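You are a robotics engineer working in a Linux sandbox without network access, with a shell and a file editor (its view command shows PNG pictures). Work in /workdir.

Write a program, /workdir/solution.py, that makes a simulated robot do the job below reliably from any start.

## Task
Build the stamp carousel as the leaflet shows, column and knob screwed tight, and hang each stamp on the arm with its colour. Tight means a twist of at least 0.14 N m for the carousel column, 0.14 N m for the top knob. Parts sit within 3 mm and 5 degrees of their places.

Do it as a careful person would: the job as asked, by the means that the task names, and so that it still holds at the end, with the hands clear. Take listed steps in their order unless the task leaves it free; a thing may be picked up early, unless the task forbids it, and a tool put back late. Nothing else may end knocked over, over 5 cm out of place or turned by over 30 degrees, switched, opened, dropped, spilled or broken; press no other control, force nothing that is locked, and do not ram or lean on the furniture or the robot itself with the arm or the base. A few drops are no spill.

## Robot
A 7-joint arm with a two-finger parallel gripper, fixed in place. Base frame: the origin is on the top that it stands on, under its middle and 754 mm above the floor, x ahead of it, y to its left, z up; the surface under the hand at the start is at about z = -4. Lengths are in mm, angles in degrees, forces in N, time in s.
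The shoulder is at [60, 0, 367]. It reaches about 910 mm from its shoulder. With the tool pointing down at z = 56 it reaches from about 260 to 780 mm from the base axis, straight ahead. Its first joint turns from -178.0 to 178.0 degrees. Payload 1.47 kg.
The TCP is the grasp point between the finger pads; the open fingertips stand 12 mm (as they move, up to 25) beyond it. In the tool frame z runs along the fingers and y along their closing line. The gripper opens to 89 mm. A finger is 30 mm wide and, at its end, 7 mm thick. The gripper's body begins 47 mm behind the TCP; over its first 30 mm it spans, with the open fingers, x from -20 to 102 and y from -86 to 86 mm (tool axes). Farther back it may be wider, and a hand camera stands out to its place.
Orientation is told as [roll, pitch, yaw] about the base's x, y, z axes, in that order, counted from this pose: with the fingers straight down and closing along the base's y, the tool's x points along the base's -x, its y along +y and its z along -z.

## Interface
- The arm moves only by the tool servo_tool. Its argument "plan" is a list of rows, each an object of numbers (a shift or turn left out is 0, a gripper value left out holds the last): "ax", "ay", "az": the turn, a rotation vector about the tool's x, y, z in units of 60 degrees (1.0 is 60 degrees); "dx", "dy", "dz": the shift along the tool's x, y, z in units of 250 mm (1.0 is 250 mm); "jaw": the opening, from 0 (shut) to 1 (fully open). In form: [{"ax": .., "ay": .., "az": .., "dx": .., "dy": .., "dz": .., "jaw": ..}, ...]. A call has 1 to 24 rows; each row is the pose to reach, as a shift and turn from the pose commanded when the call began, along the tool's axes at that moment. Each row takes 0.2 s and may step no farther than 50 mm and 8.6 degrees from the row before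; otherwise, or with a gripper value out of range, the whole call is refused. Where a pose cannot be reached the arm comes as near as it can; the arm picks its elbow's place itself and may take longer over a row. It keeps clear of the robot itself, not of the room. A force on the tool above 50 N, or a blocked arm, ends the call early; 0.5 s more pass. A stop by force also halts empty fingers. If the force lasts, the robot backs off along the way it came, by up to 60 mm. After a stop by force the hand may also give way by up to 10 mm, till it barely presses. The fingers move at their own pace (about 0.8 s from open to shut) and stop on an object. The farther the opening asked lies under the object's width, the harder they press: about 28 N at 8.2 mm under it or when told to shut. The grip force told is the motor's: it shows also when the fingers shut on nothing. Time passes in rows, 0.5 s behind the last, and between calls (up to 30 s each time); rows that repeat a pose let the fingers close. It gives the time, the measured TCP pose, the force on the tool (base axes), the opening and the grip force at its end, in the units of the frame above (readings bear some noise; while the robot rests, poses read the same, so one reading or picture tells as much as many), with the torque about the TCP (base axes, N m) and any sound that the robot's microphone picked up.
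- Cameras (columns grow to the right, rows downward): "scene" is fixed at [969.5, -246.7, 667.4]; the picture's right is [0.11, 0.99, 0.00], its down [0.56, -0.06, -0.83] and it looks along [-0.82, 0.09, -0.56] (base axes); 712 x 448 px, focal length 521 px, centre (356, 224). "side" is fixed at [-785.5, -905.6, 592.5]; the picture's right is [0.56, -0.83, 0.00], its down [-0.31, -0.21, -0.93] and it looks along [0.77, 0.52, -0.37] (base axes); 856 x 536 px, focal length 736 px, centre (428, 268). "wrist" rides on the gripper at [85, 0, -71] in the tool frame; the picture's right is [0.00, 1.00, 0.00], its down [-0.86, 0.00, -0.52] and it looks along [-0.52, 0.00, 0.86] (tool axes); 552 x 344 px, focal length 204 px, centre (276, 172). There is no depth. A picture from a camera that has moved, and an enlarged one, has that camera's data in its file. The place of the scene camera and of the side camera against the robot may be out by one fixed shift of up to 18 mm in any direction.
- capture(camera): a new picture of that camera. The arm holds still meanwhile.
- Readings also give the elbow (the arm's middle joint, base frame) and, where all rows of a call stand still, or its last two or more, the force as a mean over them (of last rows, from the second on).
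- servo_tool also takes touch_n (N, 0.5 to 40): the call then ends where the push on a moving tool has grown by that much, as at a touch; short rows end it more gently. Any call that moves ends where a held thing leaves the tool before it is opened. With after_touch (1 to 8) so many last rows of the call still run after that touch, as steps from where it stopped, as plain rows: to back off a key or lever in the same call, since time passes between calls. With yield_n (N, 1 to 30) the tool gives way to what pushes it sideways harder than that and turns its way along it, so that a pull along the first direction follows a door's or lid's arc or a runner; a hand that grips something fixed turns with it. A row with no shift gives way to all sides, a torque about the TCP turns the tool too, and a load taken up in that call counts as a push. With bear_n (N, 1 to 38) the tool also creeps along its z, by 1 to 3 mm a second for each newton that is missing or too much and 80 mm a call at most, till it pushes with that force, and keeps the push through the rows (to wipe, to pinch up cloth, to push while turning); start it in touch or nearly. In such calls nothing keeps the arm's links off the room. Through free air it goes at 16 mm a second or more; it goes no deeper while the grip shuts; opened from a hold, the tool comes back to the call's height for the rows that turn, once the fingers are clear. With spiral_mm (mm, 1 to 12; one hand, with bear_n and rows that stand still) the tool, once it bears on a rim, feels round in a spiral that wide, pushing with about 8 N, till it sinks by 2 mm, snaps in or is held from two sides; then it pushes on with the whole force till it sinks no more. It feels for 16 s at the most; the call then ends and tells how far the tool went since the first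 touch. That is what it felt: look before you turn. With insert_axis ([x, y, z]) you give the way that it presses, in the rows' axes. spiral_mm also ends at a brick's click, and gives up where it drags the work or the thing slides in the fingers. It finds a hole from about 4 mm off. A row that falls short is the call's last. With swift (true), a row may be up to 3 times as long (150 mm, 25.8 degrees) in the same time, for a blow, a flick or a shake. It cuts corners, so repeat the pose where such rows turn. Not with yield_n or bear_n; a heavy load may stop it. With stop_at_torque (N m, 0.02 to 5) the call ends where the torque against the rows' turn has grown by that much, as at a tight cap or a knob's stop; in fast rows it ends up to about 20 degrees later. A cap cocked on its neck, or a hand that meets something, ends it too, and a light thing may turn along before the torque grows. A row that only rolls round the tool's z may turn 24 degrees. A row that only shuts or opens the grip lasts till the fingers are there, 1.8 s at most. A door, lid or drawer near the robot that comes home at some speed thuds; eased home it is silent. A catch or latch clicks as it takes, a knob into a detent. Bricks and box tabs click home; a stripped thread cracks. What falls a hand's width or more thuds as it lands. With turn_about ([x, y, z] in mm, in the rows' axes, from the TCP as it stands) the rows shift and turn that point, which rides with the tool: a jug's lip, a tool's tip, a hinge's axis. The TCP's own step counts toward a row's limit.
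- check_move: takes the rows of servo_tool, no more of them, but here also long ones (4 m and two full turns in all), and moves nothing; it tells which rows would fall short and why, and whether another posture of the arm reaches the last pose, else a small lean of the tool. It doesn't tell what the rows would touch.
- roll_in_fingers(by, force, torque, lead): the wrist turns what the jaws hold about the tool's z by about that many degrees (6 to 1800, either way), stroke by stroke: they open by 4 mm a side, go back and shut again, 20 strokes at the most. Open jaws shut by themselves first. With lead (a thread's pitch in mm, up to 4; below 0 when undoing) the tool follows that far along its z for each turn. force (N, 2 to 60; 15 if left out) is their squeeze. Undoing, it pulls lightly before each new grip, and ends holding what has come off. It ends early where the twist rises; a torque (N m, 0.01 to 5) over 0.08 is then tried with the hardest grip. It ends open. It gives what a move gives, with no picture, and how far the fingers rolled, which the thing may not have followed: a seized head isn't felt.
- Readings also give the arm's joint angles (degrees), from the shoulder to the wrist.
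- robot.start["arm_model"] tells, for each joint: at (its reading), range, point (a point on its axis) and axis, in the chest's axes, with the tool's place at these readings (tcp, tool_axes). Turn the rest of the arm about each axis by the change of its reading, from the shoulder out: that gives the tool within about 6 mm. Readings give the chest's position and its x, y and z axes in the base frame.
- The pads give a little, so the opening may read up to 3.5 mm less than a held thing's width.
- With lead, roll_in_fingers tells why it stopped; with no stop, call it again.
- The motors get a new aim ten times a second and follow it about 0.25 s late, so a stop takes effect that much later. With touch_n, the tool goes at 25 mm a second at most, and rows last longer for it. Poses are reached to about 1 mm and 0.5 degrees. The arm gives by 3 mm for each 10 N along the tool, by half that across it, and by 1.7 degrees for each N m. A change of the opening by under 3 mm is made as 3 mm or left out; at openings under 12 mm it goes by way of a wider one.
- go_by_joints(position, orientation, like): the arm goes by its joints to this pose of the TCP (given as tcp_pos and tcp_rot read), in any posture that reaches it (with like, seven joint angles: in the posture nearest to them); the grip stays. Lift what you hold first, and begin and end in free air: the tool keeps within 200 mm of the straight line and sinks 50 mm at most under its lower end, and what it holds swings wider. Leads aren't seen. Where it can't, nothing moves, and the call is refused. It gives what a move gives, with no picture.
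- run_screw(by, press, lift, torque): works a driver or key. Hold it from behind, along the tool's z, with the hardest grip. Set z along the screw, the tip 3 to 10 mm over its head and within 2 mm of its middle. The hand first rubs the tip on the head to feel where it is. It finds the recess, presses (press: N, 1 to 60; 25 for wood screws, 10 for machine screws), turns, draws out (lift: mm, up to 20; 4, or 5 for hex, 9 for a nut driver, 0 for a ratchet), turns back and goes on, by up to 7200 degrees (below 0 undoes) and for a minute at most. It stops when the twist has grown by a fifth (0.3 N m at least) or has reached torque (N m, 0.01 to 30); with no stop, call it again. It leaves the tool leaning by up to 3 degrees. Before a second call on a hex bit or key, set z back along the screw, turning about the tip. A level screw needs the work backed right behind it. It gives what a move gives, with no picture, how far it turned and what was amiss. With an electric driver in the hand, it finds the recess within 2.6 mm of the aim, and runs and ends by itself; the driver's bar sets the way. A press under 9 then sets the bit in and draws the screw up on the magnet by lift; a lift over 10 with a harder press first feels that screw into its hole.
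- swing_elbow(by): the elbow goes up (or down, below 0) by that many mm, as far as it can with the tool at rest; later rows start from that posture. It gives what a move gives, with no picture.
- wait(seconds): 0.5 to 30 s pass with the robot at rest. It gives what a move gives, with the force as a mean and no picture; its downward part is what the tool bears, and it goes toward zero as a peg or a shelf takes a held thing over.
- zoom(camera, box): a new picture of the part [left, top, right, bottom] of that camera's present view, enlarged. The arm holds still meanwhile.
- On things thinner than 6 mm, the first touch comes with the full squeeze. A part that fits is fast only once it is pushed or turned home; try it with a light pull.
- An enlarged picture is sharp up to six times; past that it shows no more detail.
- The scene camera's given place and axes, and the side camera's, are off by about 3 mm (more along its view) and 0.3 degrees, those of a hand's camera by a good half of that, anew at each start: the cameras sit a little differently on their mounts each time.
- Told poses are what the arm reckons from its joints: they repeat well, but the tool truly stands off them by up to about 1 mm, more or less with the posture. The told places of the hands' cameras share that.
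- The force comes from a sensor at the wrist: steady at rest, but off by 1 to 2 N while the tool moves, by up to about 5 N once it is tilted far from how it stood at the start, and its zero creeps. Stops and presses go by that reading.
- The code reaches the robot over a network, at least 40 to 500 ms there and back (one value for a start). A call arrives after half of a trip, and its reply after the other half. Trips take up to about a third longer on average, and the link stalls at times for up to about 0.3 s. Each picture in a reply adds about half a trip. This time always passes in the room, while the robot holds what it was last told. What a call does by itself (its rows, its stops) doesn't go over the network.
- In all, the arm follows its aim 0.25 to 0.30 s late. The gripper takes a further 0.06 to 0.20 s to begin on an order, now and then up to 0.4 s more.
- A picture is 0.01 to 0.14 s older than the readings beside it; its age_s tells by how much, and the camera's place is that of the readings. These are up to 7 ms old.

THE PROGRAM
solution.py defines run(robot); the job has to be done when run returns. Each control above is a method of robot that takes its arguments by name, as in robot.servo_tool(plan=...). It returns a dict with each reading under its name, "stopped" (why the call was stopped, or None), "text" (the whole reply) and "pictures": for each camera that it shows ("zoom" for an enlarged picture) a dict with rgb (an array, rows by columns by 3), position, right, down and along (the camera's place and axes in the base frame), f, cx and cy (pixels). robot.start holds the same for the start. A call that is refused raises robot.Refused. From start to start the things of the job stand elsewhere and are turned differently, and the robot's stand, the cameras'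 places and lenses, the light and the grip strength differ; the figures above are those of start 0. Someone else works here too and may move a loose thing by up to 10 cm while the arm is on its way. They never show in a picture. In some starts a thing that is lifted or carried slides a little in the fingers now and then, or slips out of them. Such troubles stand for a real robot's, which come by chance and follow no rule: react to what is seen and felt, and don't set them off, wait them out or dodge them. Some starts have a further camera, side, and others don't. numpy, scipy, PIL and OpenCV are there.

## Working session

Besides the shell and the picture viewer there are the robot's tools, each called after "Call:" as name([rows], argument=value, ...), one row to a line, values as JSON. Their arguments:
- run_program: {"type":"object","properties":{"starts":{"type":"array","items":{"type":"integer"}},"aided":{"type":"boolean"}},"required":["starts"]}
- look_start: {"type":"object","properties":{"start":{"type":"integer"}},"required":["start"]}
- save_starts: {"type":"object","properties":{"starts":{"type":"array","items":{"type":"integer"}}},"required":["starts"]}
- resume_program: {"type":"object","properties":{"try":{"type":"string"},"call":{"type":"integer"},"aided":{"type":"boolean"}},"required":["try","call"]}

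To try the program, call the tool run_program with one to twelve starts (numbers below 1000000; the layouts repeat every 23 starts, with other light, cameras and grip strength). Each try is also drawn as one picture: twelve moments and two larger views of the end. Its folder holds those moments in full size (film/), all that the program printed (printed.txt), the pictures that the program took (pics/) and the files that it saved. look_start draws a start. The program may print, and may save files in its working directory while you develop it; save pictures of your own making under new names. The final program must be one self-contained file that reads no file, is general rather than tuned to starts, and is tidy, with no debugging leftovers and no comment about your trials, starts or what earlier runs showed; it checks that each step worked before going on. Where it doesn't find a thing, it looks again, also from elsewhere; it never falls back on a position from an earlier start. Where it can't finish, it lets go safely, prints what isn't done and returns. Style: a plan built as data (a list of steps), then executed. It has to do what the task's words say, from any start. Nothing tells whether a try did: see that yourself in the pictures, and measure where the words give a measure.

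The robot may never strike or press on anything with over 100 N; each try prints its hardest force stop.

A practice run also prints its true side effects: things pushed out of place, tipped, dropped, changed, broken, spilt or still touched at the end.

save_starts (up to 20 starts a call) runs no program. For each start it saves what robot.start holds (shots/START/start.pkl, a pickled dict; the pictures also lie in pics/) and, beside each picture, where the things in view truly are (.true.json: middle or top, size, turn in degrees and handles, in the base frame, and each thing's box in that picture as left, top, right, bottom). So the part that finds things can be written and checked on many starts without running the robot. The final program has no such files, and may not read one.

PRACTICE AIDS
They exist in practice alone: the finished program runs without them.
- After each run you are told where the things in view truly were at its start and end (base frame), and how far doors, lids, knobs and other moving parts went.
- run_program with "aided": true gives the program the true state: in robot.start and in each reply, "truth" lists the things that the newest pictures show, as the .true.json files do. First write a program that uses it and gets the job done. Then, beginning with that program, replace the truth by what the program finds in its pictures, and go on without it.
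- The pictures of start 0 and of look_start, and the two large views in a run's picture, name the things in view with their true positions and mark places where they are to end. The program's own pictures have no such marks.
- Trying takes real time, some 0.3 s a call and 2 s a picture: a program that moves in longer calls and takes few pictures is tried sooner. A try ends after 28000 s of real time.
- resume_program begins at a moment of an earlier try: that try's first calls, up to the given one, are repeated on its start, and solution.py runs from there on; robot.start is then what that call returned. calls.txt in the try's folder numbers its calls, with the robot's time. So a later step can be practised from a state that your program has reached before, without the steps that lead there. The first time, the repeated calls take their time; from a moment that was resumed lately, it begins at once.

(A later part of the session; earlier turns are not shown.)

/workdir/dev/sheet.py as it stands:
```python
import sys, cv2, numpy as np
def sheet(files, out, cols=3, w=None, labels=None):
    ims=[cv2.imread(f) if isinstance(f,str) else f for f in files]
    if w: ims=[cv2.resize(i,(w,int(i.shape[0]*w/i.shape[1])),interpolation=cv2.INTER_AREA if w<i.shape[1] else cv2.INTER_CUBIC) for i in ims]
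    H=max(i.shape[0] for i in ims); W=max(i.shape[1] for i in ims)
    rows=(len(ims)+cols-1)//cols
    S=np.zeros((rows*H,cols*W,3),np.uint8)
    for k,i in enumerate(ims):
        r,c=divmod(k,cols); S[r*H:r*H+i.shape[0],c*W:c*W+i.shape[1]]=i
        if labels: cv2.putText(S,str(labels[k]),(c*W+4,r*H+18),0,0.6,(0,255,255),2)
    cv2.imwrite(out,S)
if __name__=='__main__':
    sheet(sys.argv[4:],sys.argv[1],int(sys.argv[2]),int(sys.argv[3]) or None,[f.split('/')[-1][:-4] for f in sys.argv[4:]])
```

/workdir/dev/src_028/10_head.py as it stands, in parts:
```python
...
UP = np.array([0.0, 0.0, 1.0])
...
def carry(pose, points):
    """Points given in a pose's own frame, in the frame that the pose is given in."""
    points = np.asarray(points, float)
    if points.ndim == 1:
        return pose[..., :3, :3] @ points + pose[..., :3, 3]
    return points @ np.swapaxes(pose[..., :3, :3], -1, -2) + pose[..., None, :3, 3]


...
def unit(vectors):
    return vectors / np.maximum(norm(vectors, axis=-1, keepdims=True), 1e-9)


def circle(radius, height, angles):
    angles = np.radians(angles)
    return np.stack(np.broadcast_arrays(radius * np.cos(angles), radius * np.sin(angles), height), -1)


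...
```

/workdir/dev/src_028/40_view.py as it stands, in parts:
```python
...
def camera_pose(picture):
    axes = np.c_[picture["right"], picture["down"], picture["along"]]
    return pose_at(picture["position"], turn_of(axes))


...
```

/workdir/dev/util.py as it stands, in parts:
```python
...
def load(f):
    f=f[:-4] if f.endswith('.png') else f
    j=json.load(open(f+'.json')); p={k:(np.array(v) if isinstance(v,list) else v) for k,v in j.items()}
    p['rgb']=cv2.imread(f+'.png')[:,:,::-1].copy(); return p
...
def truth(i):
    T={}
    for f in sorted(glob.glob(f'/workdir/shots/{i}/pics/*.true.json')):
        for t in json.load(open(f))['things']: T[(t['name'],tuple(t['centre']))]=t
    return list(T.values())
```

View /workdir/runs/029_start106/film.png

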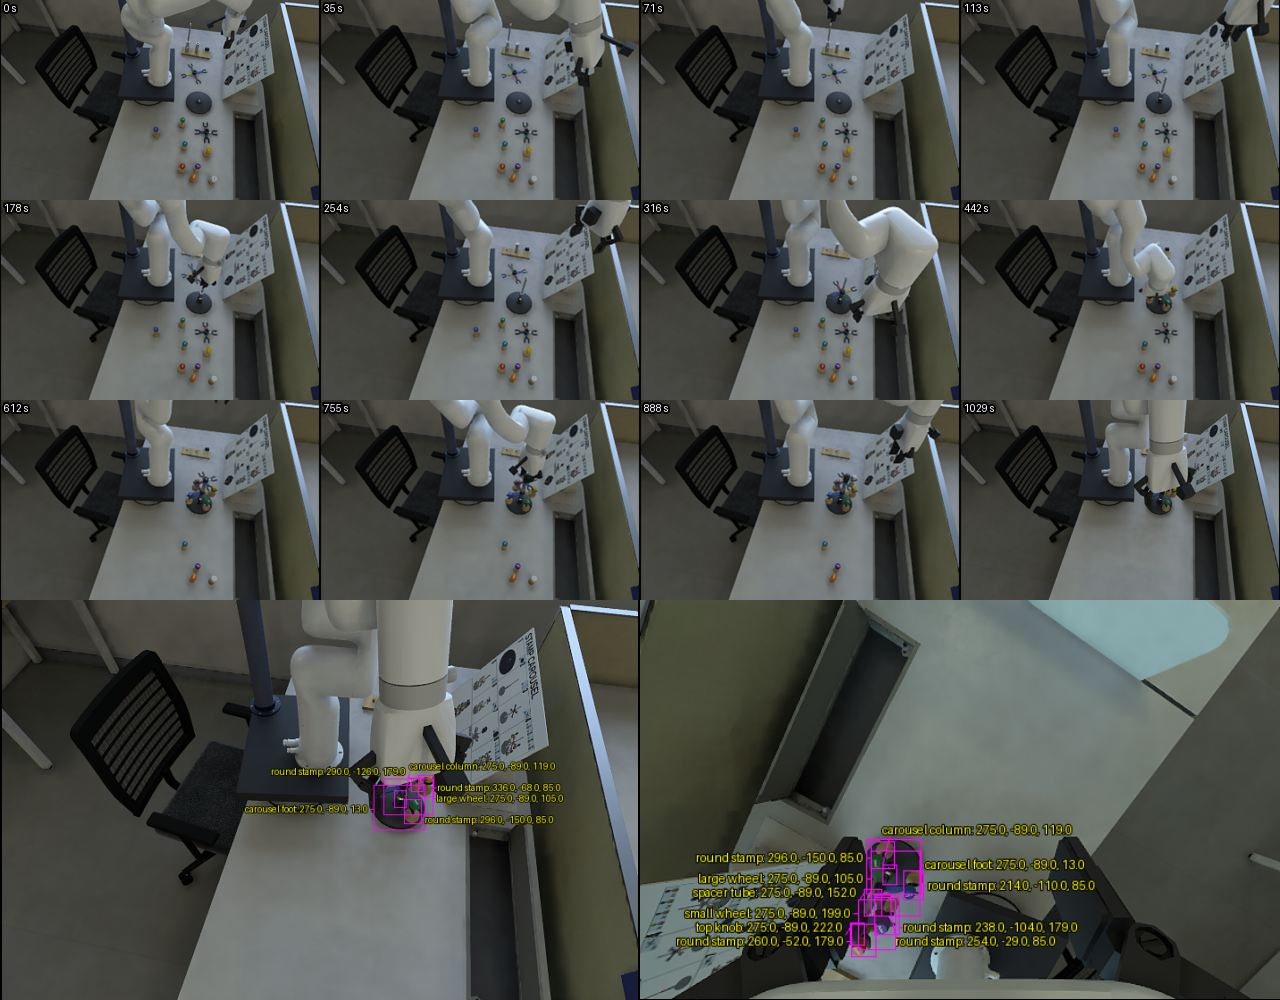

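```bash
cd /workdir; ls dev/*.png | tr '\n' ' '; grep -l -i leaflet dev/*.py | tr '\n' ' '; echo; ls runs | sed 's/_start/ /' | awk '{a[$1]=a[$1]" "$2} END{for(k in a) print k":"a[k]}' | sort | head -14; cat dev/exp3.py | head -30
```

```text
dev/a.png dev/b.png dev/scene_0.png dev/scene_12.png dev/side_0.png dev/side_12.png dev/wrist_0.png dev/wrist_12.png dev/exp10.py dev/exp9.py 
003: 5
004: 7
005: 5
006: 7
007: 7
008: 7
009: 7
010: 0 10 11 14 17 22 4 5 8 9
011: 0 1 12 14 2 3 4 5 6 7 8 9
012: 12 2 3 5 8
013: 0 11
014: 6
015: 6
016: 6
def run(robot):
    a=A(robot); K=Kin(robot.start); L=open('log.txt','w')
    def P(*x): print(*x,file=L,flush=True)
    def B(tag):
        l=a.last; known=('stopped','text','time','tcp_pos','tcp_rot','force','ft_torque','finger_gap','gripper_force','joint angles','elbow','chest position','chest axes','pictures','truth')
        P(tag,l['time'],l['tcp_pos'],'F',l['force'],'T',l['ft_torque'],'gap',l['finger_gap'],l['gripper_force'],(l['stopped'] or '')[:30],l.get('heard',''))
    T0=robot.start['truth']
    def tr(n): return [t for t in T0 if n in t['name']]
    def now(n):
        r=robot.capture(camera='scene'); P('   truth',[(t['name'][-6:],t['centre'],t['yaw'],t['tilt']) for t in r['truth'] if any(x in t['name'] for x in n)])
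    def gj(p,R,j3=0):
        p=np.array(p,float); q,e=K.ik(p,R,j3)
        a.last=robot.go_by_joints(position=list(map(float,p)),orientation=list(map(float,RPY(R))),like=list(map(float,q)))
    def fine(p,R=None,**k):
        a.go(p,R,**k); a.go(p,R)
    z0=tr('foot')[0]['foot_top_z'][0]; F=np.array(tr('foot')[0]['centre'][:2]+[z0]); Z=np.array([0,0,1.])
    def xy(t): return np.array(t['centre'][:2]+[z0])
    def az(p): return np.degrees(np.arctan2(p[1],p[0]-60))
    def S(plan,**k): a.last=robot.servo_tool(plan=plan,**k)
    def turn(by,step=20,lead=0,**k):
        n=int(np.ceil(abs(by)/step)); S([{'az':by/60*i/n,'dz':lead*by/360/250*i/n} for i in range(1,n+1)],**k)
    a.jaw(.5); a.go(F+330*Z)
    w=tr('large')[0]; c=xy(w); h=w['yaw']+90*round((az(c)-w['yaw'])/90); R=toolR(h,30)
    gj(c+330*Z,toolR(h,-20)); a.zoom('wrist',c,300); a.go(c+150*Z,toolR(h,-10));a.zoom('wrist',c+toolR(h)[:,0]*60,100)
    off=9.5*Z-R@[-2,0,24.5]
    a.go(c+off+100*Z,R); fine(c+off,R); B('at wheel'); a.jaw(0); B('grip'); now(['large'])
    a.go(c+off+260*Z,R); R=toolR(az(F),30); off=9.5*Z-R@[-2,0,24.5]; gj(F+off+280*Z,R); fine(F+off+228*Z,R); B('over'); now(['large','column']); robot.capture(camera='wrist')
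    a.go(F+off+85*Z,R,step=8,touch_n=6); B('down'); now(['large','column']); a.zoom('side',F+150*Z,400)
    a.jaw(.45); a.go(a.p+toolR(az(F))[:,0]*50+30*Z); a.go(a.p+200*Z,toolR(az(F))); now(['large','column','foot'])
    s=tr('stamp')[0]; c=xy(s); R=toolR(az(c)); gj(c+300*Z,R); a.go(c+150*Z); a.zoom('wrist',c+33*Z,140); fine(c+75*Z,R); a.jaw(0); B('grip stamp')
```

```bash
cd /workdir/dev; cat > lf.py <<'E'
from v import *
from util import truth,load
import json
ims=[];lab=[]
R={}
for d in sorted(glob.glob('/workdir/runs/02[1-9]_start*')): R[int(d.split('start')[1])%23]=d
for i,d in sorted(R.items()):
    T=[t for t in truth(i) if 'leaflet' in t['name']]
    if not T: continue
    c=np.array(T[0]['centre']); yaw=T[0]['yaw']; u=circle(1,0,yaw); n=circle(1,0,yaw-90); 
    if n@c>0: n=-n;u=-u
    w=unit(UP-0.3*n); best=None
    g=c+np.linspace(-190,190,456)[None,:,None]*u-np.linspace(-140,140,336)[:,None,None]*w
    for f in glob.glob(d+'/pics/*wrist.json'):
        j=json.load(open(f)); p=load(f[:-4]+'png'); L=carry(inv(camera_pose(p)),g.reshape(-1,3)).reshape(g.shape)
        px=np.array([p['cx'],p['cy']])+p['f']*L[...,:2]/np.maximum(L[...,2:],1)
        ok=np.mean((px[...,0]>0)&(px[...,0]<552)&(px[...,1]>0)&(px[...,1]<230))*(unit(p['position']-c)@unit(n+.3*UP))/norm(p['position']-c)
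        if best is None or ok>best[0]: best=ok,p,px
    im=cv2.remap(best[1]['rgb'][...,::-1].copy(),best[2].astype(np.float32),None,cv2.INTER_CUBIC); im=np.clip(im*(230/np.quantile(im,.9)),0,255).astype(np.uint8)
    ims.append((best[0],im,str(i)))
ims=sorted(ims,key=lambda x:-x[0])[:9]
sheet([x[1] for x in ims],'/workdir/dev/a.png',3,None,[x[2] for x in ims])
E
python lf.py
```

```text
(no output)
```

View /workdir/dev/a.png

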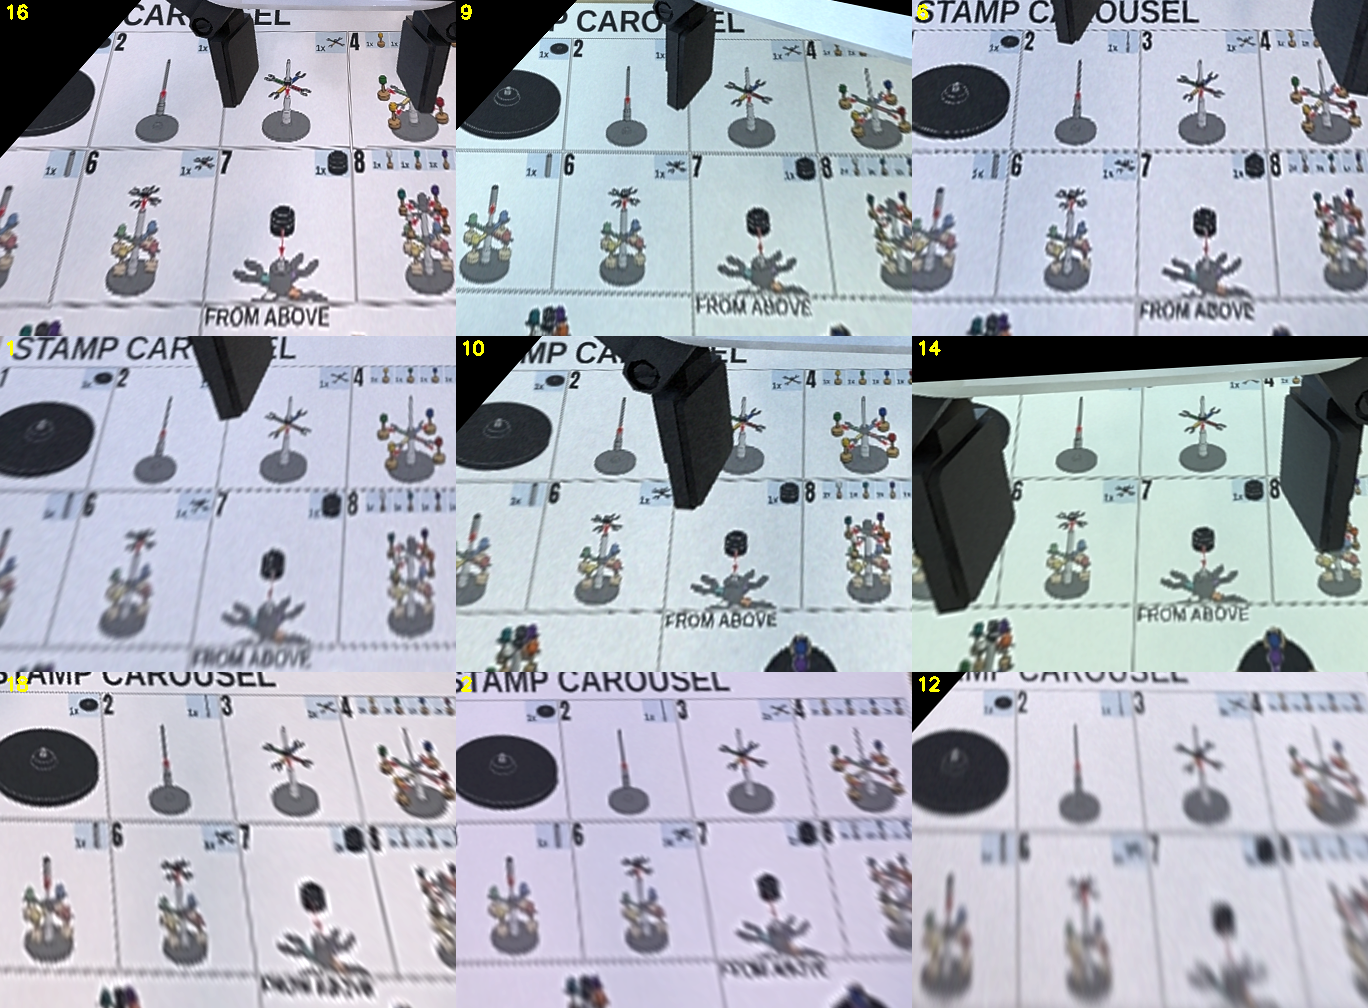

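Call:
run_program(starts=[104,105,107,109,111,112,113,115,117,119,120,122])

```text
start 104: the program ran to its end; ended at 971 s after 594 calls; force stops 0; side effects: none; picture: runs/030_start104/film.png
truly, at the start (base frame, mm): carousel foot middle [224.0, -160.0, 9.0], turned -101.0 degrees; spacer tube middle [247.0, 198.0, 43.0], turned -101.0 degrees; round stamp middle [-36.0, -391.0, 29.0], turned -76.0 degrees; round stamp middle [276.0, -479.0, 29.0], turned 45.0 degrees; round stamp middle [119.0, -525.0, 29.0], turned 166.0 degrees; round stamp middle [27.0, -383.0, 29.0], turned 157.0 degrees; large wheel middle [240.0, 36.0, 6.0], turned -77.0 degrees; round stamp middle [253.0, -553.0, 29.0], turned 28.0 degrees; round stamp middle [-142.0, -411.0, 29.0], turned 157.0 degrees; round stamp middle [140.0, -477.0, 29.0], turned -149.0 degrees; round stamp middle [15.0, -223.0, 29.0], turned 95.0 degrees; small wheel middle [231.0, -340.0, 6.0], turned -103.0 degrees; carousel column middle [188.0, 209.0, 108.0], turned -101.0 degrees; top knob middle [258.0, 253.0, 6.0], turned -3.0 degrees; neighbouring cable flap middle [466.0, -452.0, 34.0], turned to 103.2 degrees (shut 0.0, open 105.0)
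truly, at the end (base frame, mm): carousel foot middle [222.0, -163.0, 9.0], turned -107.0 degrees; spacer tube middle [222.0, -163.0, 148.0], turned -141.0 degrees; round stamp middle [227.0, -99.0, 81.0], turned 2.0 degrees; round stamp middle [159.0, -159.0, 81.0], turned 83.0 degrees; round stamp middle [218.0, -227.0, 81.0], turned 58.0 degrees; round stamp middle [287.0, -167.0, 81.0], turned 97.0 degrees; large wheel middle [222.0, -163.0, 101.0], turned 86.0 degrees; round stamp middle [225.0, -123.0, 175.0], turned 111.0 degrees; round stamp middle [182.0, -159.0, 175.0], turned 100.0 degrees; round stamp middle [218.0, -203.0, 175.0], turned 163.0 degrees; round stamp middle [262.0, -167.0, 175.0], turned 58.0 degrees; small wheel middle [222.0, -163.0, 195.0], turned 85.0 degrees; carousel column middle [222.0, -163.0, 116.0], turned 2.0 degrees; top knob middle [222.0, -163.0, 218.0], turned 169.0 degrees
truly, parts that move: neighbouring cable flap turns from 0 (shut) to 105 (open) degrees: 103.2 at the start, 103.2 to 103.2 on the way, 103.2 at the end
slide on the large wheel - the large wheel is not where it was

start 105: the program ran to its end; ended at 935 s after 609 calls; force stops 0; side effects: none; picture: runs/030_start105/film.png
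truly, at the start (base frame, mm): carousel foot middle [264.0, -231.0, 12.0], turned -99.0 degrees; spacer tube middle [266.0, 118.0, 46.0], turned -99.0 degrees; round stamp middle [221.0, -352.0, 31.0], turned -147.0 degrees; round stamp middle [216.0, -637.0, 31.0], turned 73.0 degrees; round stamp middle [-36.0, -427.0, 31.0], turned 153.0 degrees; round stamp middle [211.0, -476.0, 31.0], turned -23.0 degrees; large wheel middle [267.0, -40.0, 9.0], turned -74.0 degrees; round stamp middle [146.0, -416.0, 31.0], turned -143.0 degrees; round stamp middle [338.0, -572.0, 31.0], turned 128.0 degrees; round stamp middle [109.0, -509.0, 31.0], turned -57.0 degrees; round stamp middle [52.0, -392.0, 31.0], turned 48.0 degrees; small wheel middle [342.0, -393.0, 9.0], turned -100.0 degrees; carousel column middle [207.0, 127.0, 110.0], turned -99.0 degrees; top knob middle [362.0, 178.0, 8.0], turned 26.0 degrees; leaflet middle [506.0, -36.0, 131.0], turned -98.0 degrees; peg board middle [266.0, 118.0, 13.0], turned -99.0 degrees
truly, at the end (base frame, mm): carousel foot middle [265.0, -235.0, 12.0], turned -104.0 degrees; spacer tube middle [265.0, -235.0, 151.0], turned 148.0 degrees; round stamp middle [254.0, -297.0, 84.0], turned -148.0 degrees; round stamp middle [328.0, -246.0, 84.0], turned -106.0 degrees; round stamp middle [276.0, -171.0, 84.0], turned -62.0 degrees; round stamp middle [202.0, -223.0, 84.0], turned 20.0 degrees; large wheel middle [265.0, -234.0, 104.0], turned -100.0 degrees; round stamp middle [256.0, -274.0, 178.0], turned -157.0 degrees; round stamp middle [304.0, -244.0, 178.0], turned -60.0 degrees; round stamp middle [274.0, -196.0, 178.0], turned -73.0 degrees; round stamp middle [226.0, -226.0, 178.0], turned 114.0 degrees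; small wheel middle [265.0, -235.0, 198.0], turned -103.0 degrees; carousel column middle [265.0, -235.0, 118.0], turned -52.0 degrees; top knob middle [265.0, -235.0, 221.0], turned 118.0 degrees
truly, parts that move: neighbouring cable flap turns from 0 (shut) to 105 (open) degrees: 96.3 at the start, 96.3 to 96.3 on the way, 96.3 at the end
tighten the knob - the knob takes a twist of only 0.05 N m

start 107: the program ran to its end; ended at 494 s after 291 calls; force stops 0; side effects: none; picture: runs/030_start107/film.png
truly, at the start (base frame, mm): carousel foot middle [341.0, 2.0, 12.0], turned 102.0 degrees; spacer tube middle [196.0, 341.0, 46.0], turned -73.0 degrees; round stamp middle [172.0, -360.0, 31.0], turned -85.0 degrees; round stamp middle [94.0, -268.0, 31.0], turned -42.0 degrees; round stamp middle [505.0, -379.0, 31.0], turned -99.0 degrees; round stamp middle [313.0, -251.0, 31.0], turned 23.0 degrees; large wheel middle [196.0, 204.0, 9.0], turned -78.0 degrees; round stamp middle [413.0, -381.0, 31.0], turned -100.0 degrees; round stamp middle [358.0, -214.0, 31.0], turned -64.0 degrees; round stamp middle [424.0, -257.0, 31.0], turned 155.0 degrees; round stamp middle [472.0, -322.0, 31.0], turned 152.0 degrees; small wheel middle [437.0, -157.0, 9.0], turned 15.0 degrees; carousel column middle [139.0, 323.0, 110.0], turned -73.0 degrees; top knob middle [276.0, 438.0, 8.0], turned 166.0 degrees; neighbouring cable flap middle [636.0, -160.0, 37.0], turned to 93.2 degrees (shut 0.0, open 105.0); leaflet middle [470.0, 293.0, 130.0], turned -77.0 degrees
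truly, at the end (base frame, mm): carousel foot middle [340.0, 0.0, 12.0], turned 94.0 degrees; spacer tube middle [196.0, 340.0, 46.0], turned -73.0 degrees; round stamp middle [175.0, -94.0, 13.0], turned -129.0 degrees; round stamp middle [383.0, -48.0, 84.0], turned -4.0 degrees; round stamp middle [387.0, 43.0, 81.0], turned -54.0 degrees; round stamp middle [296.0, 48.0, 84.0], turned 144.0 degrees; large wheel middle [340.0, 0.0, 104.0], turned -138.0 degrees; round stamp middle [413.0, -381.0, 31.0], turned -100.0 degrees; round stamp middle [358.0, -214.0, 31.0], turned -64.0 degrees; round stamp middle [424.0, -257.0, 31.0], turned 155.0 degrees; round stamp middle [472.0, -322.0, 31.0], turned 152.0 degrees; small wheel middle [437.0, -157.0, 9.0], turned 15.0 degrees; carousel column middle [340.0, 0.0, 118.0], turned 100.0 degrees; top knob middle [276.0, 438.0, 8.0], turned 166.0 degrees
truly, parts that move: neighbouring cable flap turns from 0 (shut) to 105 (open) degrees: 93.2 at the start, 93.2 to 93.2 on the way, 93.2 at the end
hang the red stamp - the red stamp slipped out of the fingers
hang the red stamp - there is no free way within the arm's reach
hang the red stamp - there is no free way within the arm's reach
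hang the red stamp - there is no free way within the arm's reach
hang the red stamp - there is no free way within the arm's reach
hang the red stamp - there is no free way within the arm's reach
hang the red stamp - there is no free way within the arm's reach
hang the red stamp - there is no free way within the arm's reach
hang the red stamp - there is no free way within the arm's reach
Stopped: there is no free way within the arm's reach.
Not done: hang the red stamp; slide on the spacer; slide on the small wheel; screw on the knob; tighten the knob; hang the white stamp; hang the teal stamp; hang the purple stamp; hang the orange stamp; inspect the carousel

start 109: the program ran to its end; ended at 938 s after 592 calls; force stops 0; side effects: none; picture: runs/030_start109/film.png
truly, at the start (base frame, mm): carousel foot middle [225.0, -223.0, 5.0], turned -39.0 degrees; spacer tube middle [402.0, 120.0, 39.0], turned -131.0 degrees; round stamp middle [-7.0, -426.0, 25.0], turned 41.0 degrees; round stamp middle [26.0, -257.0, 25.0], turned -146.0 degrees; round stamp middle [-121.0, -293.0, 25.0], turned -171.0 degrees; round stamp middle [-69.0, -209.0, 25.0], turned -58.0 degrees; large wheel middle [294.0, -1.0, 2.0], turned -84.0 degrees; round stamp middle [-85.0, -424.0, 25.0], turned -76.0 degrees; round stamp middle [-43.0, -354.0, 25.0], turned -129.0 degrees; round stamp middle [131.0, -337.0, 25.0], turned -18.0 degrees; round stamp middle [-7.0, -561.0, 25.0], turned -33.0 degrees; small wheel middle [93.0, -474.0, 2.0], turned 157.0 degrees; carousel column middle [357.0, 159.0, 103.0], turned -131.0 degrees; top knob middle [477.0, 84.0, 14.0], turned -40.0 degrees; leaflet middle [512.0, -166.0, 124.0], turned -131.0 degrees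; peg board middle [402.0, 120.0, 7.0], turned -131.0 degrees
truly, at the end (base frame, mm): carousel foot middle [228.0, -225.0, 5.0], turned -43.0 degrees; spacer tube middle [228.0, -225.0, 144.0], turned -69.0 degrees; round stamp middle [165.0, -210.0, 77.0], turned 26.0 degrees; round stamp middle [213.0, -287.0, 77.0], turned -174.0 degrees; round stamp middle [290.0, -239.0, 77.0], turned 50.0 degrees; round stamp middle [242.0, -162.0, 77.0], turned 93.0 degrees; large wheel middle [228.0, -225.0, 97.0], turned 167.0 degrees; round stamp middle [189.0, -215.0, 171.0], turned -109.0 degrees; round stamp middle [218.0, -264.0, 171.0], turned -117.0 degrees; round stamp middle [266.0, -234.0, 171.0], turned 58.0 degrees; round stamp middle [238.0, -185.0, 171.0], turned 105.0 degrees; small wheel middle [227.0, -225.0, 191.0], turned 166.0 degrees; carousel column middle [228.0, -225.0, 111.0], turned 104.0 degrees; top knob middle [228.0, -225.0, 214.0], turned 158.0 degrees
truly, parts that move: neighbouring cable flap turns from 0 (shut) to 105 (open) degrees: 100 at the start, 100 to 100 on the way, 100 at the end
hang the yellow stamp - the arm would fall short on its route

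start 111: the program ran to its end; ended at 888 s after 575 calls; force stops 0; side effects: none; picture: runs/030_start111/film.png
truly, at the start (base frame, mm): carousel foot middle [301.0, -177.0, 8.0], turned -87.0 degrees; spacer tube middle [279.0, 149.0, 42.0], turned -90.0 degrees; round stamp middle [36.0, -422.0, 27.0], turned -173.0 degrees; round stamp middle [393.0, -294.0, 27.0], turned 80.0 degrees; round stamp middle [118.0, -361.0, 27.0], turned 169.0 degrees; round stamp middle [222.0, -658.0, 27.0], turned -179.0 degrees; large wheel middle [302.0, 16.0, 5.0], turned 178.0 degrees; round stamp middle [245.0, -474.0, 27.0], turned -143.0 degrees; round stamp middle [134.0, -234.0, 27.0], turned 47.0 degrees; round stamp middle [387.0, -527.0, 27.0], turned 61.0 degrees; round stamp middle [287.0, -531.0, 27.0], turned 162.0 degrees; small wheel middle [387.0, -401.0, 6.0], turned 158.0 degrees; carousel column middle [219.0, 149.0, 106.0], turned -90.0 degrees; neighbouring cable flap middle [558.0, -428.0, 33.0], turned to 96.3 degrees (shut 0.0, open 105.0); leaflet middle [506.0, 52.0, 127.0], turned -91.0 degrees
truly, at the end (base frame, mm): carousel foot middle [297.0, -179.0, 8.0], turned -118.0 degrees; spacer tube middle [297.0, -179.0, 147.0], turned 145.0 degrees; round stamp middle [233.0, -180.0, 80.0], turned 163.0 degrees; round stamp middle [298.0, -243.0, 80.0], turned 84.0 degrees; round stamp middle [362.0, -178.0, 80.0], turned 107.0 degrees; round stamp middle [296.0, -115.0, 80.0], turned 106.0 degrees; large wheel middle [297.0, -179.0, 100.0], turned -179.0 degrees; round stamp middle [256.0, -180.0, 174.0], turned -69.0 degrees; round stamp middle [299.0, -220.0, 174.0], turned 51.0 degrees; round stamp middle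 [338.0, -177.0, 174.0], turned -139.0 degrees; round stamp middle [295.0, -139.0, 174.0], turned 166.0 degrees; small wheel middle [297.0, -179.0, 194.0], turned -178.0 degrees; carousel column middle [297.0, -179.0, 114.0], turned -41.0 degrees; top knob middle [297.0, -179.0, 217.0], turned -171.0 degrees
truly, parts that move: neighbouring cable flap turns from 0 (shut) to 105 (open) degrees: 96.3 at the start, 96.3 to 96.3 on the way, 96.3 at the end

start 112: the program ran to its end; ended at 968 s after 637 calls; force stops 0; side effects: none; picture: runs/030_start112/film.png
truly, at the start (base frame, mm): carousel foot middle [311.0, -25.0, 8.0], turned -87.0 degrees; spacer tube middle [276.0, 335.0, 42.0], turned -86.0 degrees; round stamp middle [397.0, -396.0, 27.0], turned -77.0 degrees; round stamp middle [216.0, -251.0, 27.0], turned -146.0 degrees; round stamp middle [8.0, -222.0, 27.0], turned -39.0 degrees; round stamp middle [321.0, -345.0, 27.0], turned -117.0 degrees; large wheel middle [235.0, 170.0, 5.0], turned -66.0 degrees; round stamp middle [288.0, -239.0, 27.0], turned -36.0 degrees; round stamp middle [425.0, -58.0, 27.0], turned 131.0 degrees; round stamp middle [222.0, -152.0, 27.0], turned 27.0 degrees; round stamp middle [83.0, -321.0, 27.0], turned 158.0 degrees; small wheel middle [406.0, -200.0, 5.0], turned 79.0 degrees; carousel column middle [216.0, 331.0, 106.0], turned -86.0 degrees; top knob middle [281.0, 395.0, 4.0], turned -6.0 degrees; leaflet middle [503.0, 251.0, 126.0], turned -88.0 degrees; neighbouring cable flap middle [614.0, -231.0, 32.0], turned to 100.0 degrees (shut 0.0, open 105.0)
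truly, at the end (base frame, mm): carousel foot middle [313.0, -28.0, 8.0], turned -92.0 degrees; spacer tube middle [312.0, -28.0, 147.0], turned 130.0 degrees; round stamp middle [275.0, 24.0, 80.0], turned -72.0 degrees; round stamp middle [260.0, -66.0, 80.0], turned -150.0 degrees; round stamp middle [350.0, -80.0, 80.0], turned -60.0 degrees; round stamp middle [365.0, 9.0, 80.0], turned 160.0 degrees; large wheel middle [312.0, -28.0, 100.0], turned 126.0 degrees; round stamp middle [290.0, 5.0, 174.0], turned -30.0 degrees; round stamp middle [279.0, -50.0, 174.0], turned -73.0 degrees; round stamp middle [335.0, -62.0, 174.0], turned 38.0 degrees; round stamp middle [346.0, -6.0, 174.0], turned -6.0 degrees; small wheel middle [312.0, -28.0, 194.0], turned 123.0 degrees; carousel column middle [313.0, -28.0, 114.0], turned 65.0 degrees; top knob middle [313.0, -28.0, 217.0], turned 89.0 degrees
truly, parts that move: neighbouring cable flap turns from 0 (shut) to 105 (open) degrees: 100 at the start, 100 to 100 on the way, 100 at the end
slide on the spacer - the spacer slipped out of the fingers

start 113: the program ran to its end; ended at 946 s after 577 calls; force stops 0; side effects: none; picture: runs/030_start113/film.png
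truly, at the start (base frame, mm): carousel foot middle [209.0, -215.0, 13.0], turned -101.0 degrees; spacer tube middle [248.0, 160.0, 47.0], turned -84.0 degrees; round stamp middle [196.0, -669.0, 32.0], turned -18.0 degrees; round stamp middle [157.0, -489.0, 32.0], turned -1.0 degrees; round stamp middle [2.0, -418.0, 32.0], turned 25.0 degrees; round stamp middle [275.0, -580.0, 32.0], turned 48.0 degrees; large wheel middle [236.0, -17.0, 10.0], turned -78.0 degrees; round stamp middle [113.0, -650.0, 32.0], turned -121.0 degrees; round stamp middle [-8.0, -318.0, 32.0], turned -147.0 degrees; round stamp middle [39.0, -544.0, 32.0], turned -83.0 degrees; round stamp middle [342.0, -176.0, 32.0], turned -170.0 degrees; small wheel middle [242.0, -374.0, 10.0], turned -13.0 degrees; carousel column middle [189.0, 154.0, 111.0], turned -84.0 degrees; top knob middle [249.0, 212.0, 9.0], turned 144.0 degrees; neighbouring cable flap middle [488.0, -489.0, 38.0], turned to 96.0 degrees (shut 0.0, open 105.0)
truly, at the end (base frame, mm): carousel foot middle [209.0, -217.0, 13.0], turned -105.0 degrees; spacer tube middle [209.0, -217.0, 152.0], turned 87.0 degrees; round stamp middle [270.0, -234.0, 85.0], turned 117.0 degrees; round stamp middle [225.0, -156.0, 85.0], turned 92.0 degrees; round stamp middle [147.0, -201.0, 85.0], turned -86.0 degrees; round stamp middle [192.0, -280.0, 85.0], turned 162.0 degrees; large wheel middle [209.0, -218.0, 105.0], turned -15.0 degrees; round stamp middle [247.0, -229.0, 179.0], turned 160.0 degrees; round stamp middle [220.0, -178.0, 179.0], turned 131.0 degrees; round stamp middle [170.0, -206.0, 179.0], turned -134.0 degrees; round stamp middle [198.0, -256.0, 179.0], turned 135.0 degrees; small wheel middle [209.0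, -217.0, 199.0], turned -16.0 degrees; carousel column middle [209.0, -217.0, 119.0], turned 51.0 degrees; top knob middle [209.0, -217.0, 222.0], turned -135.0 degrees
truly, parts that move: neighbouring cable flap turns from 0 (shut) to 105 (open) degrees: 96 at the start, 96 to 96 on the way, 96 at the end

start 115: the program ran to its end; ended at 1027 s after 609 calls; force stops 0; side effects: none; picture: runs/030_start115/film.png
truly, at the start (base frame, mm): carousel foot middle [224.0, -161.0, 10.0], turned -98.0 degrees; spacer tube middle [260.0, 200.0, 44.0], turned -95.0 degrees; round stamp middle [124.0, -357.0, 30.0], turned -137.0 degrees; round stamp middle [133.0, -474.0, 30.0], turned 133.0 degrees; round stamp middle [238.0, -593.0, 30.0], turned 47.0 degrees; round stamp middle [283.0, -504.0, 30.0], turned -113.0 degrees; large wheel middle [262.0, 36.0, 7.0], turned -75.0 degrees; round stamp middle [33.0, -534.0, 30.0], turned -173.0 degrees; round stamp middle [361.0, -194.0, 30.0], turned 158.0 degrees; round stamp middle [170.0, -625.0, 30.0], turned 112.0 degrees; round stamp middle [340.0, -238.0, 30.0], turned -110.0 degrees; small wheel middle [315.0, -386.0, 7.0], turned -90.0 degrees; carousel column middle [200.0, 206.0, 109.0], turned -95.0 degrees; top knob middle [304.0, 281.0, 7.0], turned -103.0 degrees; neighbouring cable flap middle [486.0, -438.0, 36.0], turned to 89.4 degrees (shut 0.0, open 105.0)
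truly, at the end (base frame, mm): carousel foot middle [226.0, -165.0, 10.0], turned -99.0 degrees; spacer tube middle [226.0, -164.0, 150.0], turned -114.0 degrees; round stamp middle [220.0, -228.0, 82.0], turned -120.0 degrees; round stamp middle [290.0, -171.0, 82.0], turned 180.0 degrees; round stamp middle [232.0, -101.0, 82.0], turned -22.0 degrees; round stamp middle [162.0, -159.0, 82.0], turned -35.0 degrees; large wheel middle [226.0, -165.0, 103.0], turned -95.0 degrees; round stamp middle [220.0, -204.0, 176.0], turned 73.0 degrees; round stamp middle [265.0, -171.0, 176.0], turned -87.0 degrees; round stamp middle [232.0, -124.0, 176.0], turned -136.0 degrees; round stamp middle [186.0, -158.0, 176.0], turned -15.0 degrees; small wheel middle [226.0, -165.0, 197.0], turned -99.0 degrees; carousel column middle [226.0, -165.0, 117.0], turned 14.0 degrees; top knob middle [226.0, -165.0, 220.0], turned -39.0 degrees
truly, parts that move: neighbouring cable flap turns from 0 (shut) to 105 (open) degrees: 89.4 at the start, 89.4 to 89.4 on the way, 89.4 at the end
hang the blue stamp - the blue stamp is not where it was

start 117: the program ran to its end; ended at 625 s after 422 calls; force stops 0; side effects: none; picture: runs/030_start117/film.png
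truly, at the start (base frame, mm): carousel foot middle [269.0, -98.0, 12.0], turned -85.0 degrees; spacer tube middle [168.0, 275.0, 46.0], turned -83.0 degrees; round stamp middle [210.0, -593.0, 31.0], turned 99.0 degrees; round stamp middle [169.0, -210.0, 31.0], turned -121.0 degrees; round stamp middle [82.0, -272.0, 31.0], turned -162.0 degrees; round stamp middle [267.0, -599.0, 31.0], turned -163.0 degrees; large wheel middle [216.0, 121.0, 9.0], turned -73.0 degrees; round stamp middle [237.0, -340.0, 31.0], turned -100.0 degrees; round stamp middle [386.0, -164.0, 31.0], turned -99.0 degrees; round stamp middle [309.0, -417.0, 31.0], turned 173.0 degrees; round stamp middle [319.0, -477.0, 31.0], turned 119.0 degrees; small wheel middle [351.0, -279.0, 9.0], turned -179.0 degrees; carousel column middle [108.0, 267.0, 110.0], turned -83.0 degrees; leaflet middle [479.0, 163.0, 130.0], turned -85.0 degrees; peg board middle [168.0, 275.0, 13.0], turned -83.0 degrees
truly, at the end (base frame, mm): carousel foot middle [270.0, -99.0, 12.0], turned -84.0 degrees; spacer tube middle [313.0, 244.0, 6.0], turned -115.0 degrees; round stamp middle [289.0, -161.0, 84.0], turned -11.0 degrees; round stamp middle [331.0, -80.0, 84.0], turned 126.0 degrees; round stamp middle [250.0, -37.0, 84.0], turned -43.0 degrees; round stamp middle [208.0, -119.0, 84.0], turned -39.0 degrees; large wheel middle [270.0, -99.0, 104.0], turned -72.0 degrees; round stamp middle [237.0, -340.0, 31.0], turned -100.0 degrees; round stamp middle [386.0, -164.0, 31.0], turned -99.0 degrees; round stamp middle [309.0, -417.0, 31.0], turned 173.0 degrees; round stamp middle [319.0, -477.0, 31.0], turned 119.0 degrees; small wheel middle [351.0, -279.0, 9.0], turned -179.0 degrees; carousel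 column middle [270.0, -99.0, 118.0], turned -61.0 degrees; top knob middle [57.0, 285.0, 8.0], turned -37.0 degrees
truly, parts that move: neighbouring cable flap turns from 0 (shut) to 105 (open) degrees: 90.8 at the start, 90.8 to 90.8 on the way, 90.8 at the end
hang the blue stamp - the arm would fall short on its route
slide on the spacer - the spacer slipped out of the fingers
slide on the spacer - the spacer is not where it was
slide on the spacer - there is no free way within the arm's reach
slide on the spacer - there is no free way within the arm's reach
slide on the spacer - there is no free way within the arm's reach
slide on the spacer - there is no free way within the arm's reach
slide on the spacer - there is no free way within the arm's reach
slide on the spacer - there is no free way within the arm's reach
slide on the spacer - there is no free way within the arm's reach
Stopped: there is no free way within the arm's reach.
Not done: slide on the spacer; slide on the small wheel; screw on the knob; tighten the knob; hang the white stamp; hang the teal stamp; hang the purple stamp; hang the orange stamp; inspect the carousel

start 119: the program ran to its end; ended at 1290 s after 687 calls; force stops 0; side effects: none; picture: runs/030_start119/film.png
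truly, at the start (base frame, mm): carousel foot middle [277.0, -259.0, 13.0], turned -89.0 degrees; spacer tube middle [297.0, 96.0, 47.0], turned -91.0 degrees; round stamp middle [380.0, -769.0, 32.0], turned 22.0 degrees; round stamp middle [141.0, -288.0, 32.0], turned -75.0 degrees; round stamp middle [80.0, -574.0, 32.0], turned 22.0 degrees; round stamp middle [338.0, -621.0, 32.0], turned 152.0 degrees; large wheel middle [258.0, -61.0, 10.0], turned -70.0 degrees; round stamp middle [67.0, -398.0, 32.0], turned -166.0 degrees; round stamp middle [117.0, -344.0, 32.0], turned -159.0 degrees; round stamp middle [270.0, -723.0, 32.0], turned -21.0 degrees; round stamp middle [211.0, -479.0, 32.0], turned 88.0 degrees; small wheel middle [355.0, -460.0, 10.0], turned -45.0 degrees; carousel column middle [237.0, 97.0, 111.0], turned -91.0 degrees; top knob middle [278.0, 153.0, 9.0], turned -160.0 degrees; neighbouring cable flap middle [586.0, -498.0, 37.0], turned to 100.0 degrees (shut 0.0, open 105.0); leaflet middle [524.0, -20.0, 131.0], turned -90.0 degrees
truly, at the end (base frame, mm): carousel foot middle [274.0, -260.0, 13.0], turned -96.0 degrees; spacer tube middle [274.0, -260.0, 152.0], turned 150.0 degrees; round stamp middle [255.0, -321.0, 85.0], turned 152.0 degrees; round stamp middle [335.0, -278.0, 85.0], turned -134.0 degrees; round stamp middle [292.0, -198.0, 85.0], turned 34.0 degrees; round stamp middle [212.0, -241.0, 85.0], turned 170.0 degrees; large wheel middle [274.0, -260.0, 105.0], turned -107.0 degrees; round stamp middle [262.0, -298.0, 179.0], turned -165.0 degrees; round stamp middle [312.0, -272.0, 179.0], turned -54.0 degrees; round stamp middle [285.0, -221.0, 179.0], turned 147.0 degrees; round stamp middle [234.0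, -248.0, 179.0], turned 134.0 degrees; small wheel middle [273.0, -260.0, 199.0], turned -107.0 degrees; carousel column middle [274.0, -260.0, 119.0], turned 45.0 degrees; top knob middle [274.0, -260.0, 222.0], turned -28.0 degrees
truly, parts that move: neighbouring cable flap turns from 0 (shut) to 105 (open) degrees: 100 at the start, 100 to 100 on the way, 100 at the end
slide on the large wheel - the large wheel is not where it was
hang the green stamp - the green stamp slipped out of the fingers
inspect the carousel - the wheels were out of line

start 120: the program ran to its end; ended at 1329 s after 902 calls; force stops 0; side effects: none; picture: runs/030_start120/film.png
truly, at the start (base frame, mm): carousel foot middle [440.0, -70.0, 8.0], turned -149.0 degrees; spacer tube middle [725.0, 211.0, 42.0], turned -134.0 degrees; round stamp middle [219.0, -112.0, 28.0], turned -82.0 degrees; round stamp middle [-1.0, -198.0, 28.0], turned 108.0 degrees; round stamp middle [93.0, -194.0, 28.0], turned -155.0 degrees; round stamp middle [150.0, -159.0, 28.0], turned 65.0 degrees; large wheel middle [597.0, 52.0, 5.0], turned -134.0 degrees; round stamp middle [446.0, -213.0, 28.0], turned -165.0 degrees; round stamp middle [341.0, -183.0, 28.0], turned -1.0 degrees; round stamp middle [206.0, -225.0, 28.0], turned 81.0 degrees; round stamp middle [304.0, 7.0, 28.0], turned 61.0 degrees; small wheel middle [117.0, -302.0, 5.0], turned -143.0 degrees; carousel column middle [681.0, 253.0, 106.0], turned -134.0 degrees; top knob middle [813.0, 108.0, 5.0], turned 100.0 degrees; neighbouring cable flap middle [390.0, -449.0, 33.0], turned to 100.0 degrees (shut 0.0, open 105.0); leaflet middle [782.0, -132.0, 127.0], turned -151.0 degrees
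truly, at the end (base frame, mm): carousel foot middle [442.0, -70.0, 8.0], turned -152.0 degrees; spacer tube middle [442.0, -70.0, 147.0], turned -65.0 degrees; round stamp middle [386.0, -102.0, 80.0], turned -144.0 degrees; round stamp middle [474.0, -126.0, 80.0], turned -77.0 degrees; round stamp middle [497.0, -38.0, 80.0], turned -121.0 degrees; round stamp middle [410.0, -15.0, 80.0], turned -165.0 degrees; large wheel middle [442.0, -70.0, 100.0], turned -150.0 degrees; round stamp middle [407.0, -91.0, 174.0], turned -165.0 degrees; round stamp middle [462.0, -105.0, 174.0], turned 13.0 degrees; round stamp middle [476.0, -49.0, 174.0], turned 173.0 degrees; round stamp middle [421.0, -36.0, 174.0], turned 1.0 degrees; small wheel middle [442.0, -70.0, 194.0], turned -149.0 degrees; carousel column middle [442.0, -70.0, 115.0], turned 125.0 degrees; top knob middle [442.0, -70.0, 217.0], turned -130.0 degrees
truly, parts that move: neighbouring cable flap turns from 0 (shut) to 105 (open) degrees: 100 at the start, 100 to 100 on the way, 100 at the end
hang the blue stamp - the blue stamp slipped out of the fingers
slide on the spacer - the spacer slipped out of the fingers
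slide on the spacer - things keep changing places
slide on the spacer - things keep changing places

start 122: the program ran to its end; ended at 1120 s after 623 calls; force stops 0; side effects: none; picture: runs/030_start122/film.png
truly, at the start (base frame, mm): carousel foot middle [298.0, -76.0, 5.0], turned -82.0 degrees; spacer tube middle [263.0, 301.0, 39.0], turned -79.0 degrees; round stamp middle [269.0, -272.0, 25.0], turned 133.0 degrees; round stamp middle [243.0, -534.0, 25.0], turned 151.0 degrees; round stamp middle [438.0, -493.0, 25.0], turned -152.0 degrees; round stamp middle [324.0, -375.0, 25.0], turned -146.0 degrees; large wheel middle [229.0, 138.0, 2.0], turned -63.0 degrees; round stamp middle [415.0, -369.0, 25.0], turned 151.0 degrees; round stamp middle [181.0, -133.0, 25.0], turned 4.0 degrees; round stamp middle [344.0, -221.0, 25.0], turned 42.0 degrees; round stamp middle [138.0, -269.0, 25.0], turned -146.0 degrees; small wheel middle [470.0, -231.0, 2.0], turned 58.0 degrees; carousel column middle [204.0, 290.0, 103.0], turned -79.0 degrees; top knob middle [114.0, 306.0, 2.0], turned 29.0 degrees; leaflet middle [487.0, 242.0, 124.0], turned -82.0 degrees; neighbouring cable flap middle [647.0, -253.0, 31.0], turned to 92.1 degrees (shut 0.0, open 105.0)
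truly, at the end (base frame, mm): carousel foot middle [298.0, -77.0, 5.0], turned -83.0 degrees; spacer tube middle [298.0, -78.0, 144.0], turned 136.0 degrees; round stamp middle [325.0, -19.0, 77.0], turned -132.0 degrees; round stamp middle [240.0, -51.0, 77.0], turned 167.0 degrees; round stamp middle [272.0, -136.0, 77.0], turned -97.0 degrees; round stamp middle [357.0, -104.0, 77.0], turned -123.0 degrees; large wheel middle [298.0, -77.0, 97.0], turned 66.0 degrees; round stamp middle [314.0, -40.0, 171.0], turned -95.0 degrees; round stamp middle [262.0, -61.0, 171.0], turned 29.0 degrees; round stamp middle [281.0, -115.0, 171.0], turned -21.0 degrees; round stamp middle [335.0, -94.0, 171.0], turned 171.0 degrees; small wheel middle [298.0, -77.0, 191.0], turned 66.0 degrees; carousel column middle [298.0, -77.0, 111.0], turned 92.0 degrees; top knob middle [298.0, -77.0, 214.0], turned 75.0 degrees
truly, parts that move: neighbouring cable flap turns from 0 (shut) to 105 (open) degrees: 92.1 at the start, 92.1 to 92.1 on the way, 92.1 at the end
```

```bash
cd /workdir; for f in $(grep -l "slipped out" runs/030*/log.txt); do echo "== $f"; n=$(grep -n "slipped out" $f | cut -d: -f1); for k in $n; do sed -n "$((k-4)),${k}p" $f | grep -E "servo|go_by|TROUBLE" | sed 's/  */ /g; s/, /,/g; s/F \[[^]]*\] Tz [-0-9.]* //; s/ \[[-0-9,]*\] *\(STOP\|$\)//' | cut -c1-90; done; done; ./tb 030_start117 0 45 2 110 | grep -v "fit.* q 0.[0-5]"
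```

```text
== runs/030_start107/log.txt
 484 #276 servo t 471.7 [171.4,-359.2,88.1] gap 22.8
 489 #278 servo t 476.1 [232.4,-166.8,88.0] gap 22.8
 490 #280 servo t 478.1 [242.1,-135.7,156.2] gap 0.0 stopped in row 4: the held thing left
 490 TROUBLE the red stamp slipped out of the fingers
== runs/030_start112/log.txt
 565 #330 servo t 471.3 [276.6,338.5,81.9] gap 17.2
 566 #331 servo t 472.5 [276.4,338.5,105.6] gap 17.2
 570 #333 servo t 474.6 [279.5,309.7,140.9] gap 0.0 stopped in row 4: the held thing left 
 570 TROUBLE the spacer slipped out of the fingers
== runs/030_start117/log.txt
 591 #339 servo t 509.1 [165.0,273.9,109.8] gap 17.6
 596 #340 servo t 512.4 [201.2,352.8,388.3] gap 17.6
 597 #341 go_by t 513.9 [300.6,294.3,389.0] gap 0.0 the held thing left the tool; the comm
 597 TROUBLE the spacer slipped out of the fingers
== runs/030_start119/log.txt
 963 #267 servo t 629.2 [77.7,-574.8,64.3] gap 22.4
 964 #268 servo t 630.5 [77.8,-575.1,88.5] gap 22.4
 967 #270 servo t 635.2 [188.1,-356.0,205.5] gap 0.0 stopped in row 17: the held thing lef
 967 TROUBLE the green stamp slipped out of the fingers
== runs/030_start120/log.txt
 399 #254 servo t 366.4 [-0.4,-198.8,62.0] gap 22.7
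 400 #255 servo t 367.7 [-0.6,-198.7,85.3] gap 22.7
 405 #257 servo t 373.1 [314.7,-170.3,154.8] gap 0.0 stopped in row 21: the held thing lef
 405 TROUBLE the blue stamp slipped out of the fingers
 522 #337 servo t 478.0 [722.0,211.7,80.1] gap 18.1
 523 #338 servo t 479.3 [721.6,211.9,104.3] gap 18.1
 528 #340 servo t 482.9 [623.8,113.2,140.0] gap 0.0 stopped in row 11: the held thing left
 528 TROUBLE the spacer slipped out of the fingers
TROUBLE the spacer slipped out of the fingers
STEP slide on spacer
#342 [295.7,297.9,387.8] F [-0.11,-0.04,0.45] gap 88.8 [79,-21,-24,126,-8,74,-96] 
#343 go_by t 518.3 [300.9,294.6,439.5] F [-0.2,0.2,0.5] gap 88.8 [49,-35,1,137,1,59,-1] 
examine spacer [300. 295. 10.]
examine spacer [232. 283. 10.]
examine spacer [119. 266. 10.]
examine spacer [162. 274. 10.]
#349 go_by t 520.8 [172.2,363.7,440.1] F [0.0,0.2,0.2] gap 88.8 [71,-35,1,136,1,59,-1] 
examine spacer [300. 295. 10.]
fit #351 spacer q 0.69 [340.5 228. 16. ] tilt 87.5 yaw 155.4 
ENTER True ['spacer']
CONFIRM spacer 0.69
#352 go_by t 525.8 [331.0,266.6,439.8] F [0.0,0.2,0.6] gap 88.8 [44,-35,1,136,0,59,0] 
fit #353 spacer q 0.86 [347. 230.7 11.9] tilt 91.1 yaw 160.7 
CONFIRMED 0.78
route spacer cost 23.8 lean -48 [69. -16. 4. 132. -40. 75. -68.]
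#354 go_by t 530.7 [301.7,305.6,376.1] F [-0.3,0.2,0.6] gap 88.8 [66,-16,6,132,-40,74,-69] 
#355 [301.6,305.6,376.1] F [-0.29,0.11,0.6] gap 31.6 [66,-16,6,132,-40,74,-69] 
#357 [283.3,253.7,103.0] F [-0.3,0.2,0.5] gap 31.6 [60,13,7,150,-70,45,-24] 
fit #358 spacer q 0.86 [343.7 229.7 10.9] tilt 91.9 yaw 152.7 
#359 [285.5,254.7,33.1] F [-0.5,0.3,0.8] gap 31.6 [66,30,2,143,-83,46,-5] {'touch_n': 6} 
fit #360 spacer q 0.73 [343. 230.1 -1.2] tilt 84.6 yaw 158.9 
TROUBLE the spacer is not where it was
STEP slide on spacer
#361 [300.4,306.0,377.0] F [-0.5,0.3,0.5] gap 31.6 [67,-16,6,132,-40,75,-68] 
#362 [300.4,306.1,377.0] F [-0.44,0.18,0.63] gap 88.4 [67,-16,6,132,-40,75,-68] 
#363 go_by t 547.6 [332.0,265.0,440.8] F [-0.2,-0.1,0.4] gap 88.4 [44,-36,0,137,0,59,0] 
examine spacer [310. 245. 10.]
fit #365 spacer q 0.61 [388.5 274.3 11.6] tilt 0.1 yaw -0.0 
examine spacer [233. 284. 10.]
examine spacer [119. 266. 10.]
examine spacer [583. 467. 10.]
#369 go_by t 550.1 [211.6,347.3,440.2] F [0.0,0.2,0.5] gap 88.4 [65,-36,1,137,1,59,-1] 
examine spacer [310. 245. 10.]
fit #371 spacer q 0.76 [275. 253.6 17.8] tilt 91.1 yaw -24.3 
ENTER True ['spacer']
```

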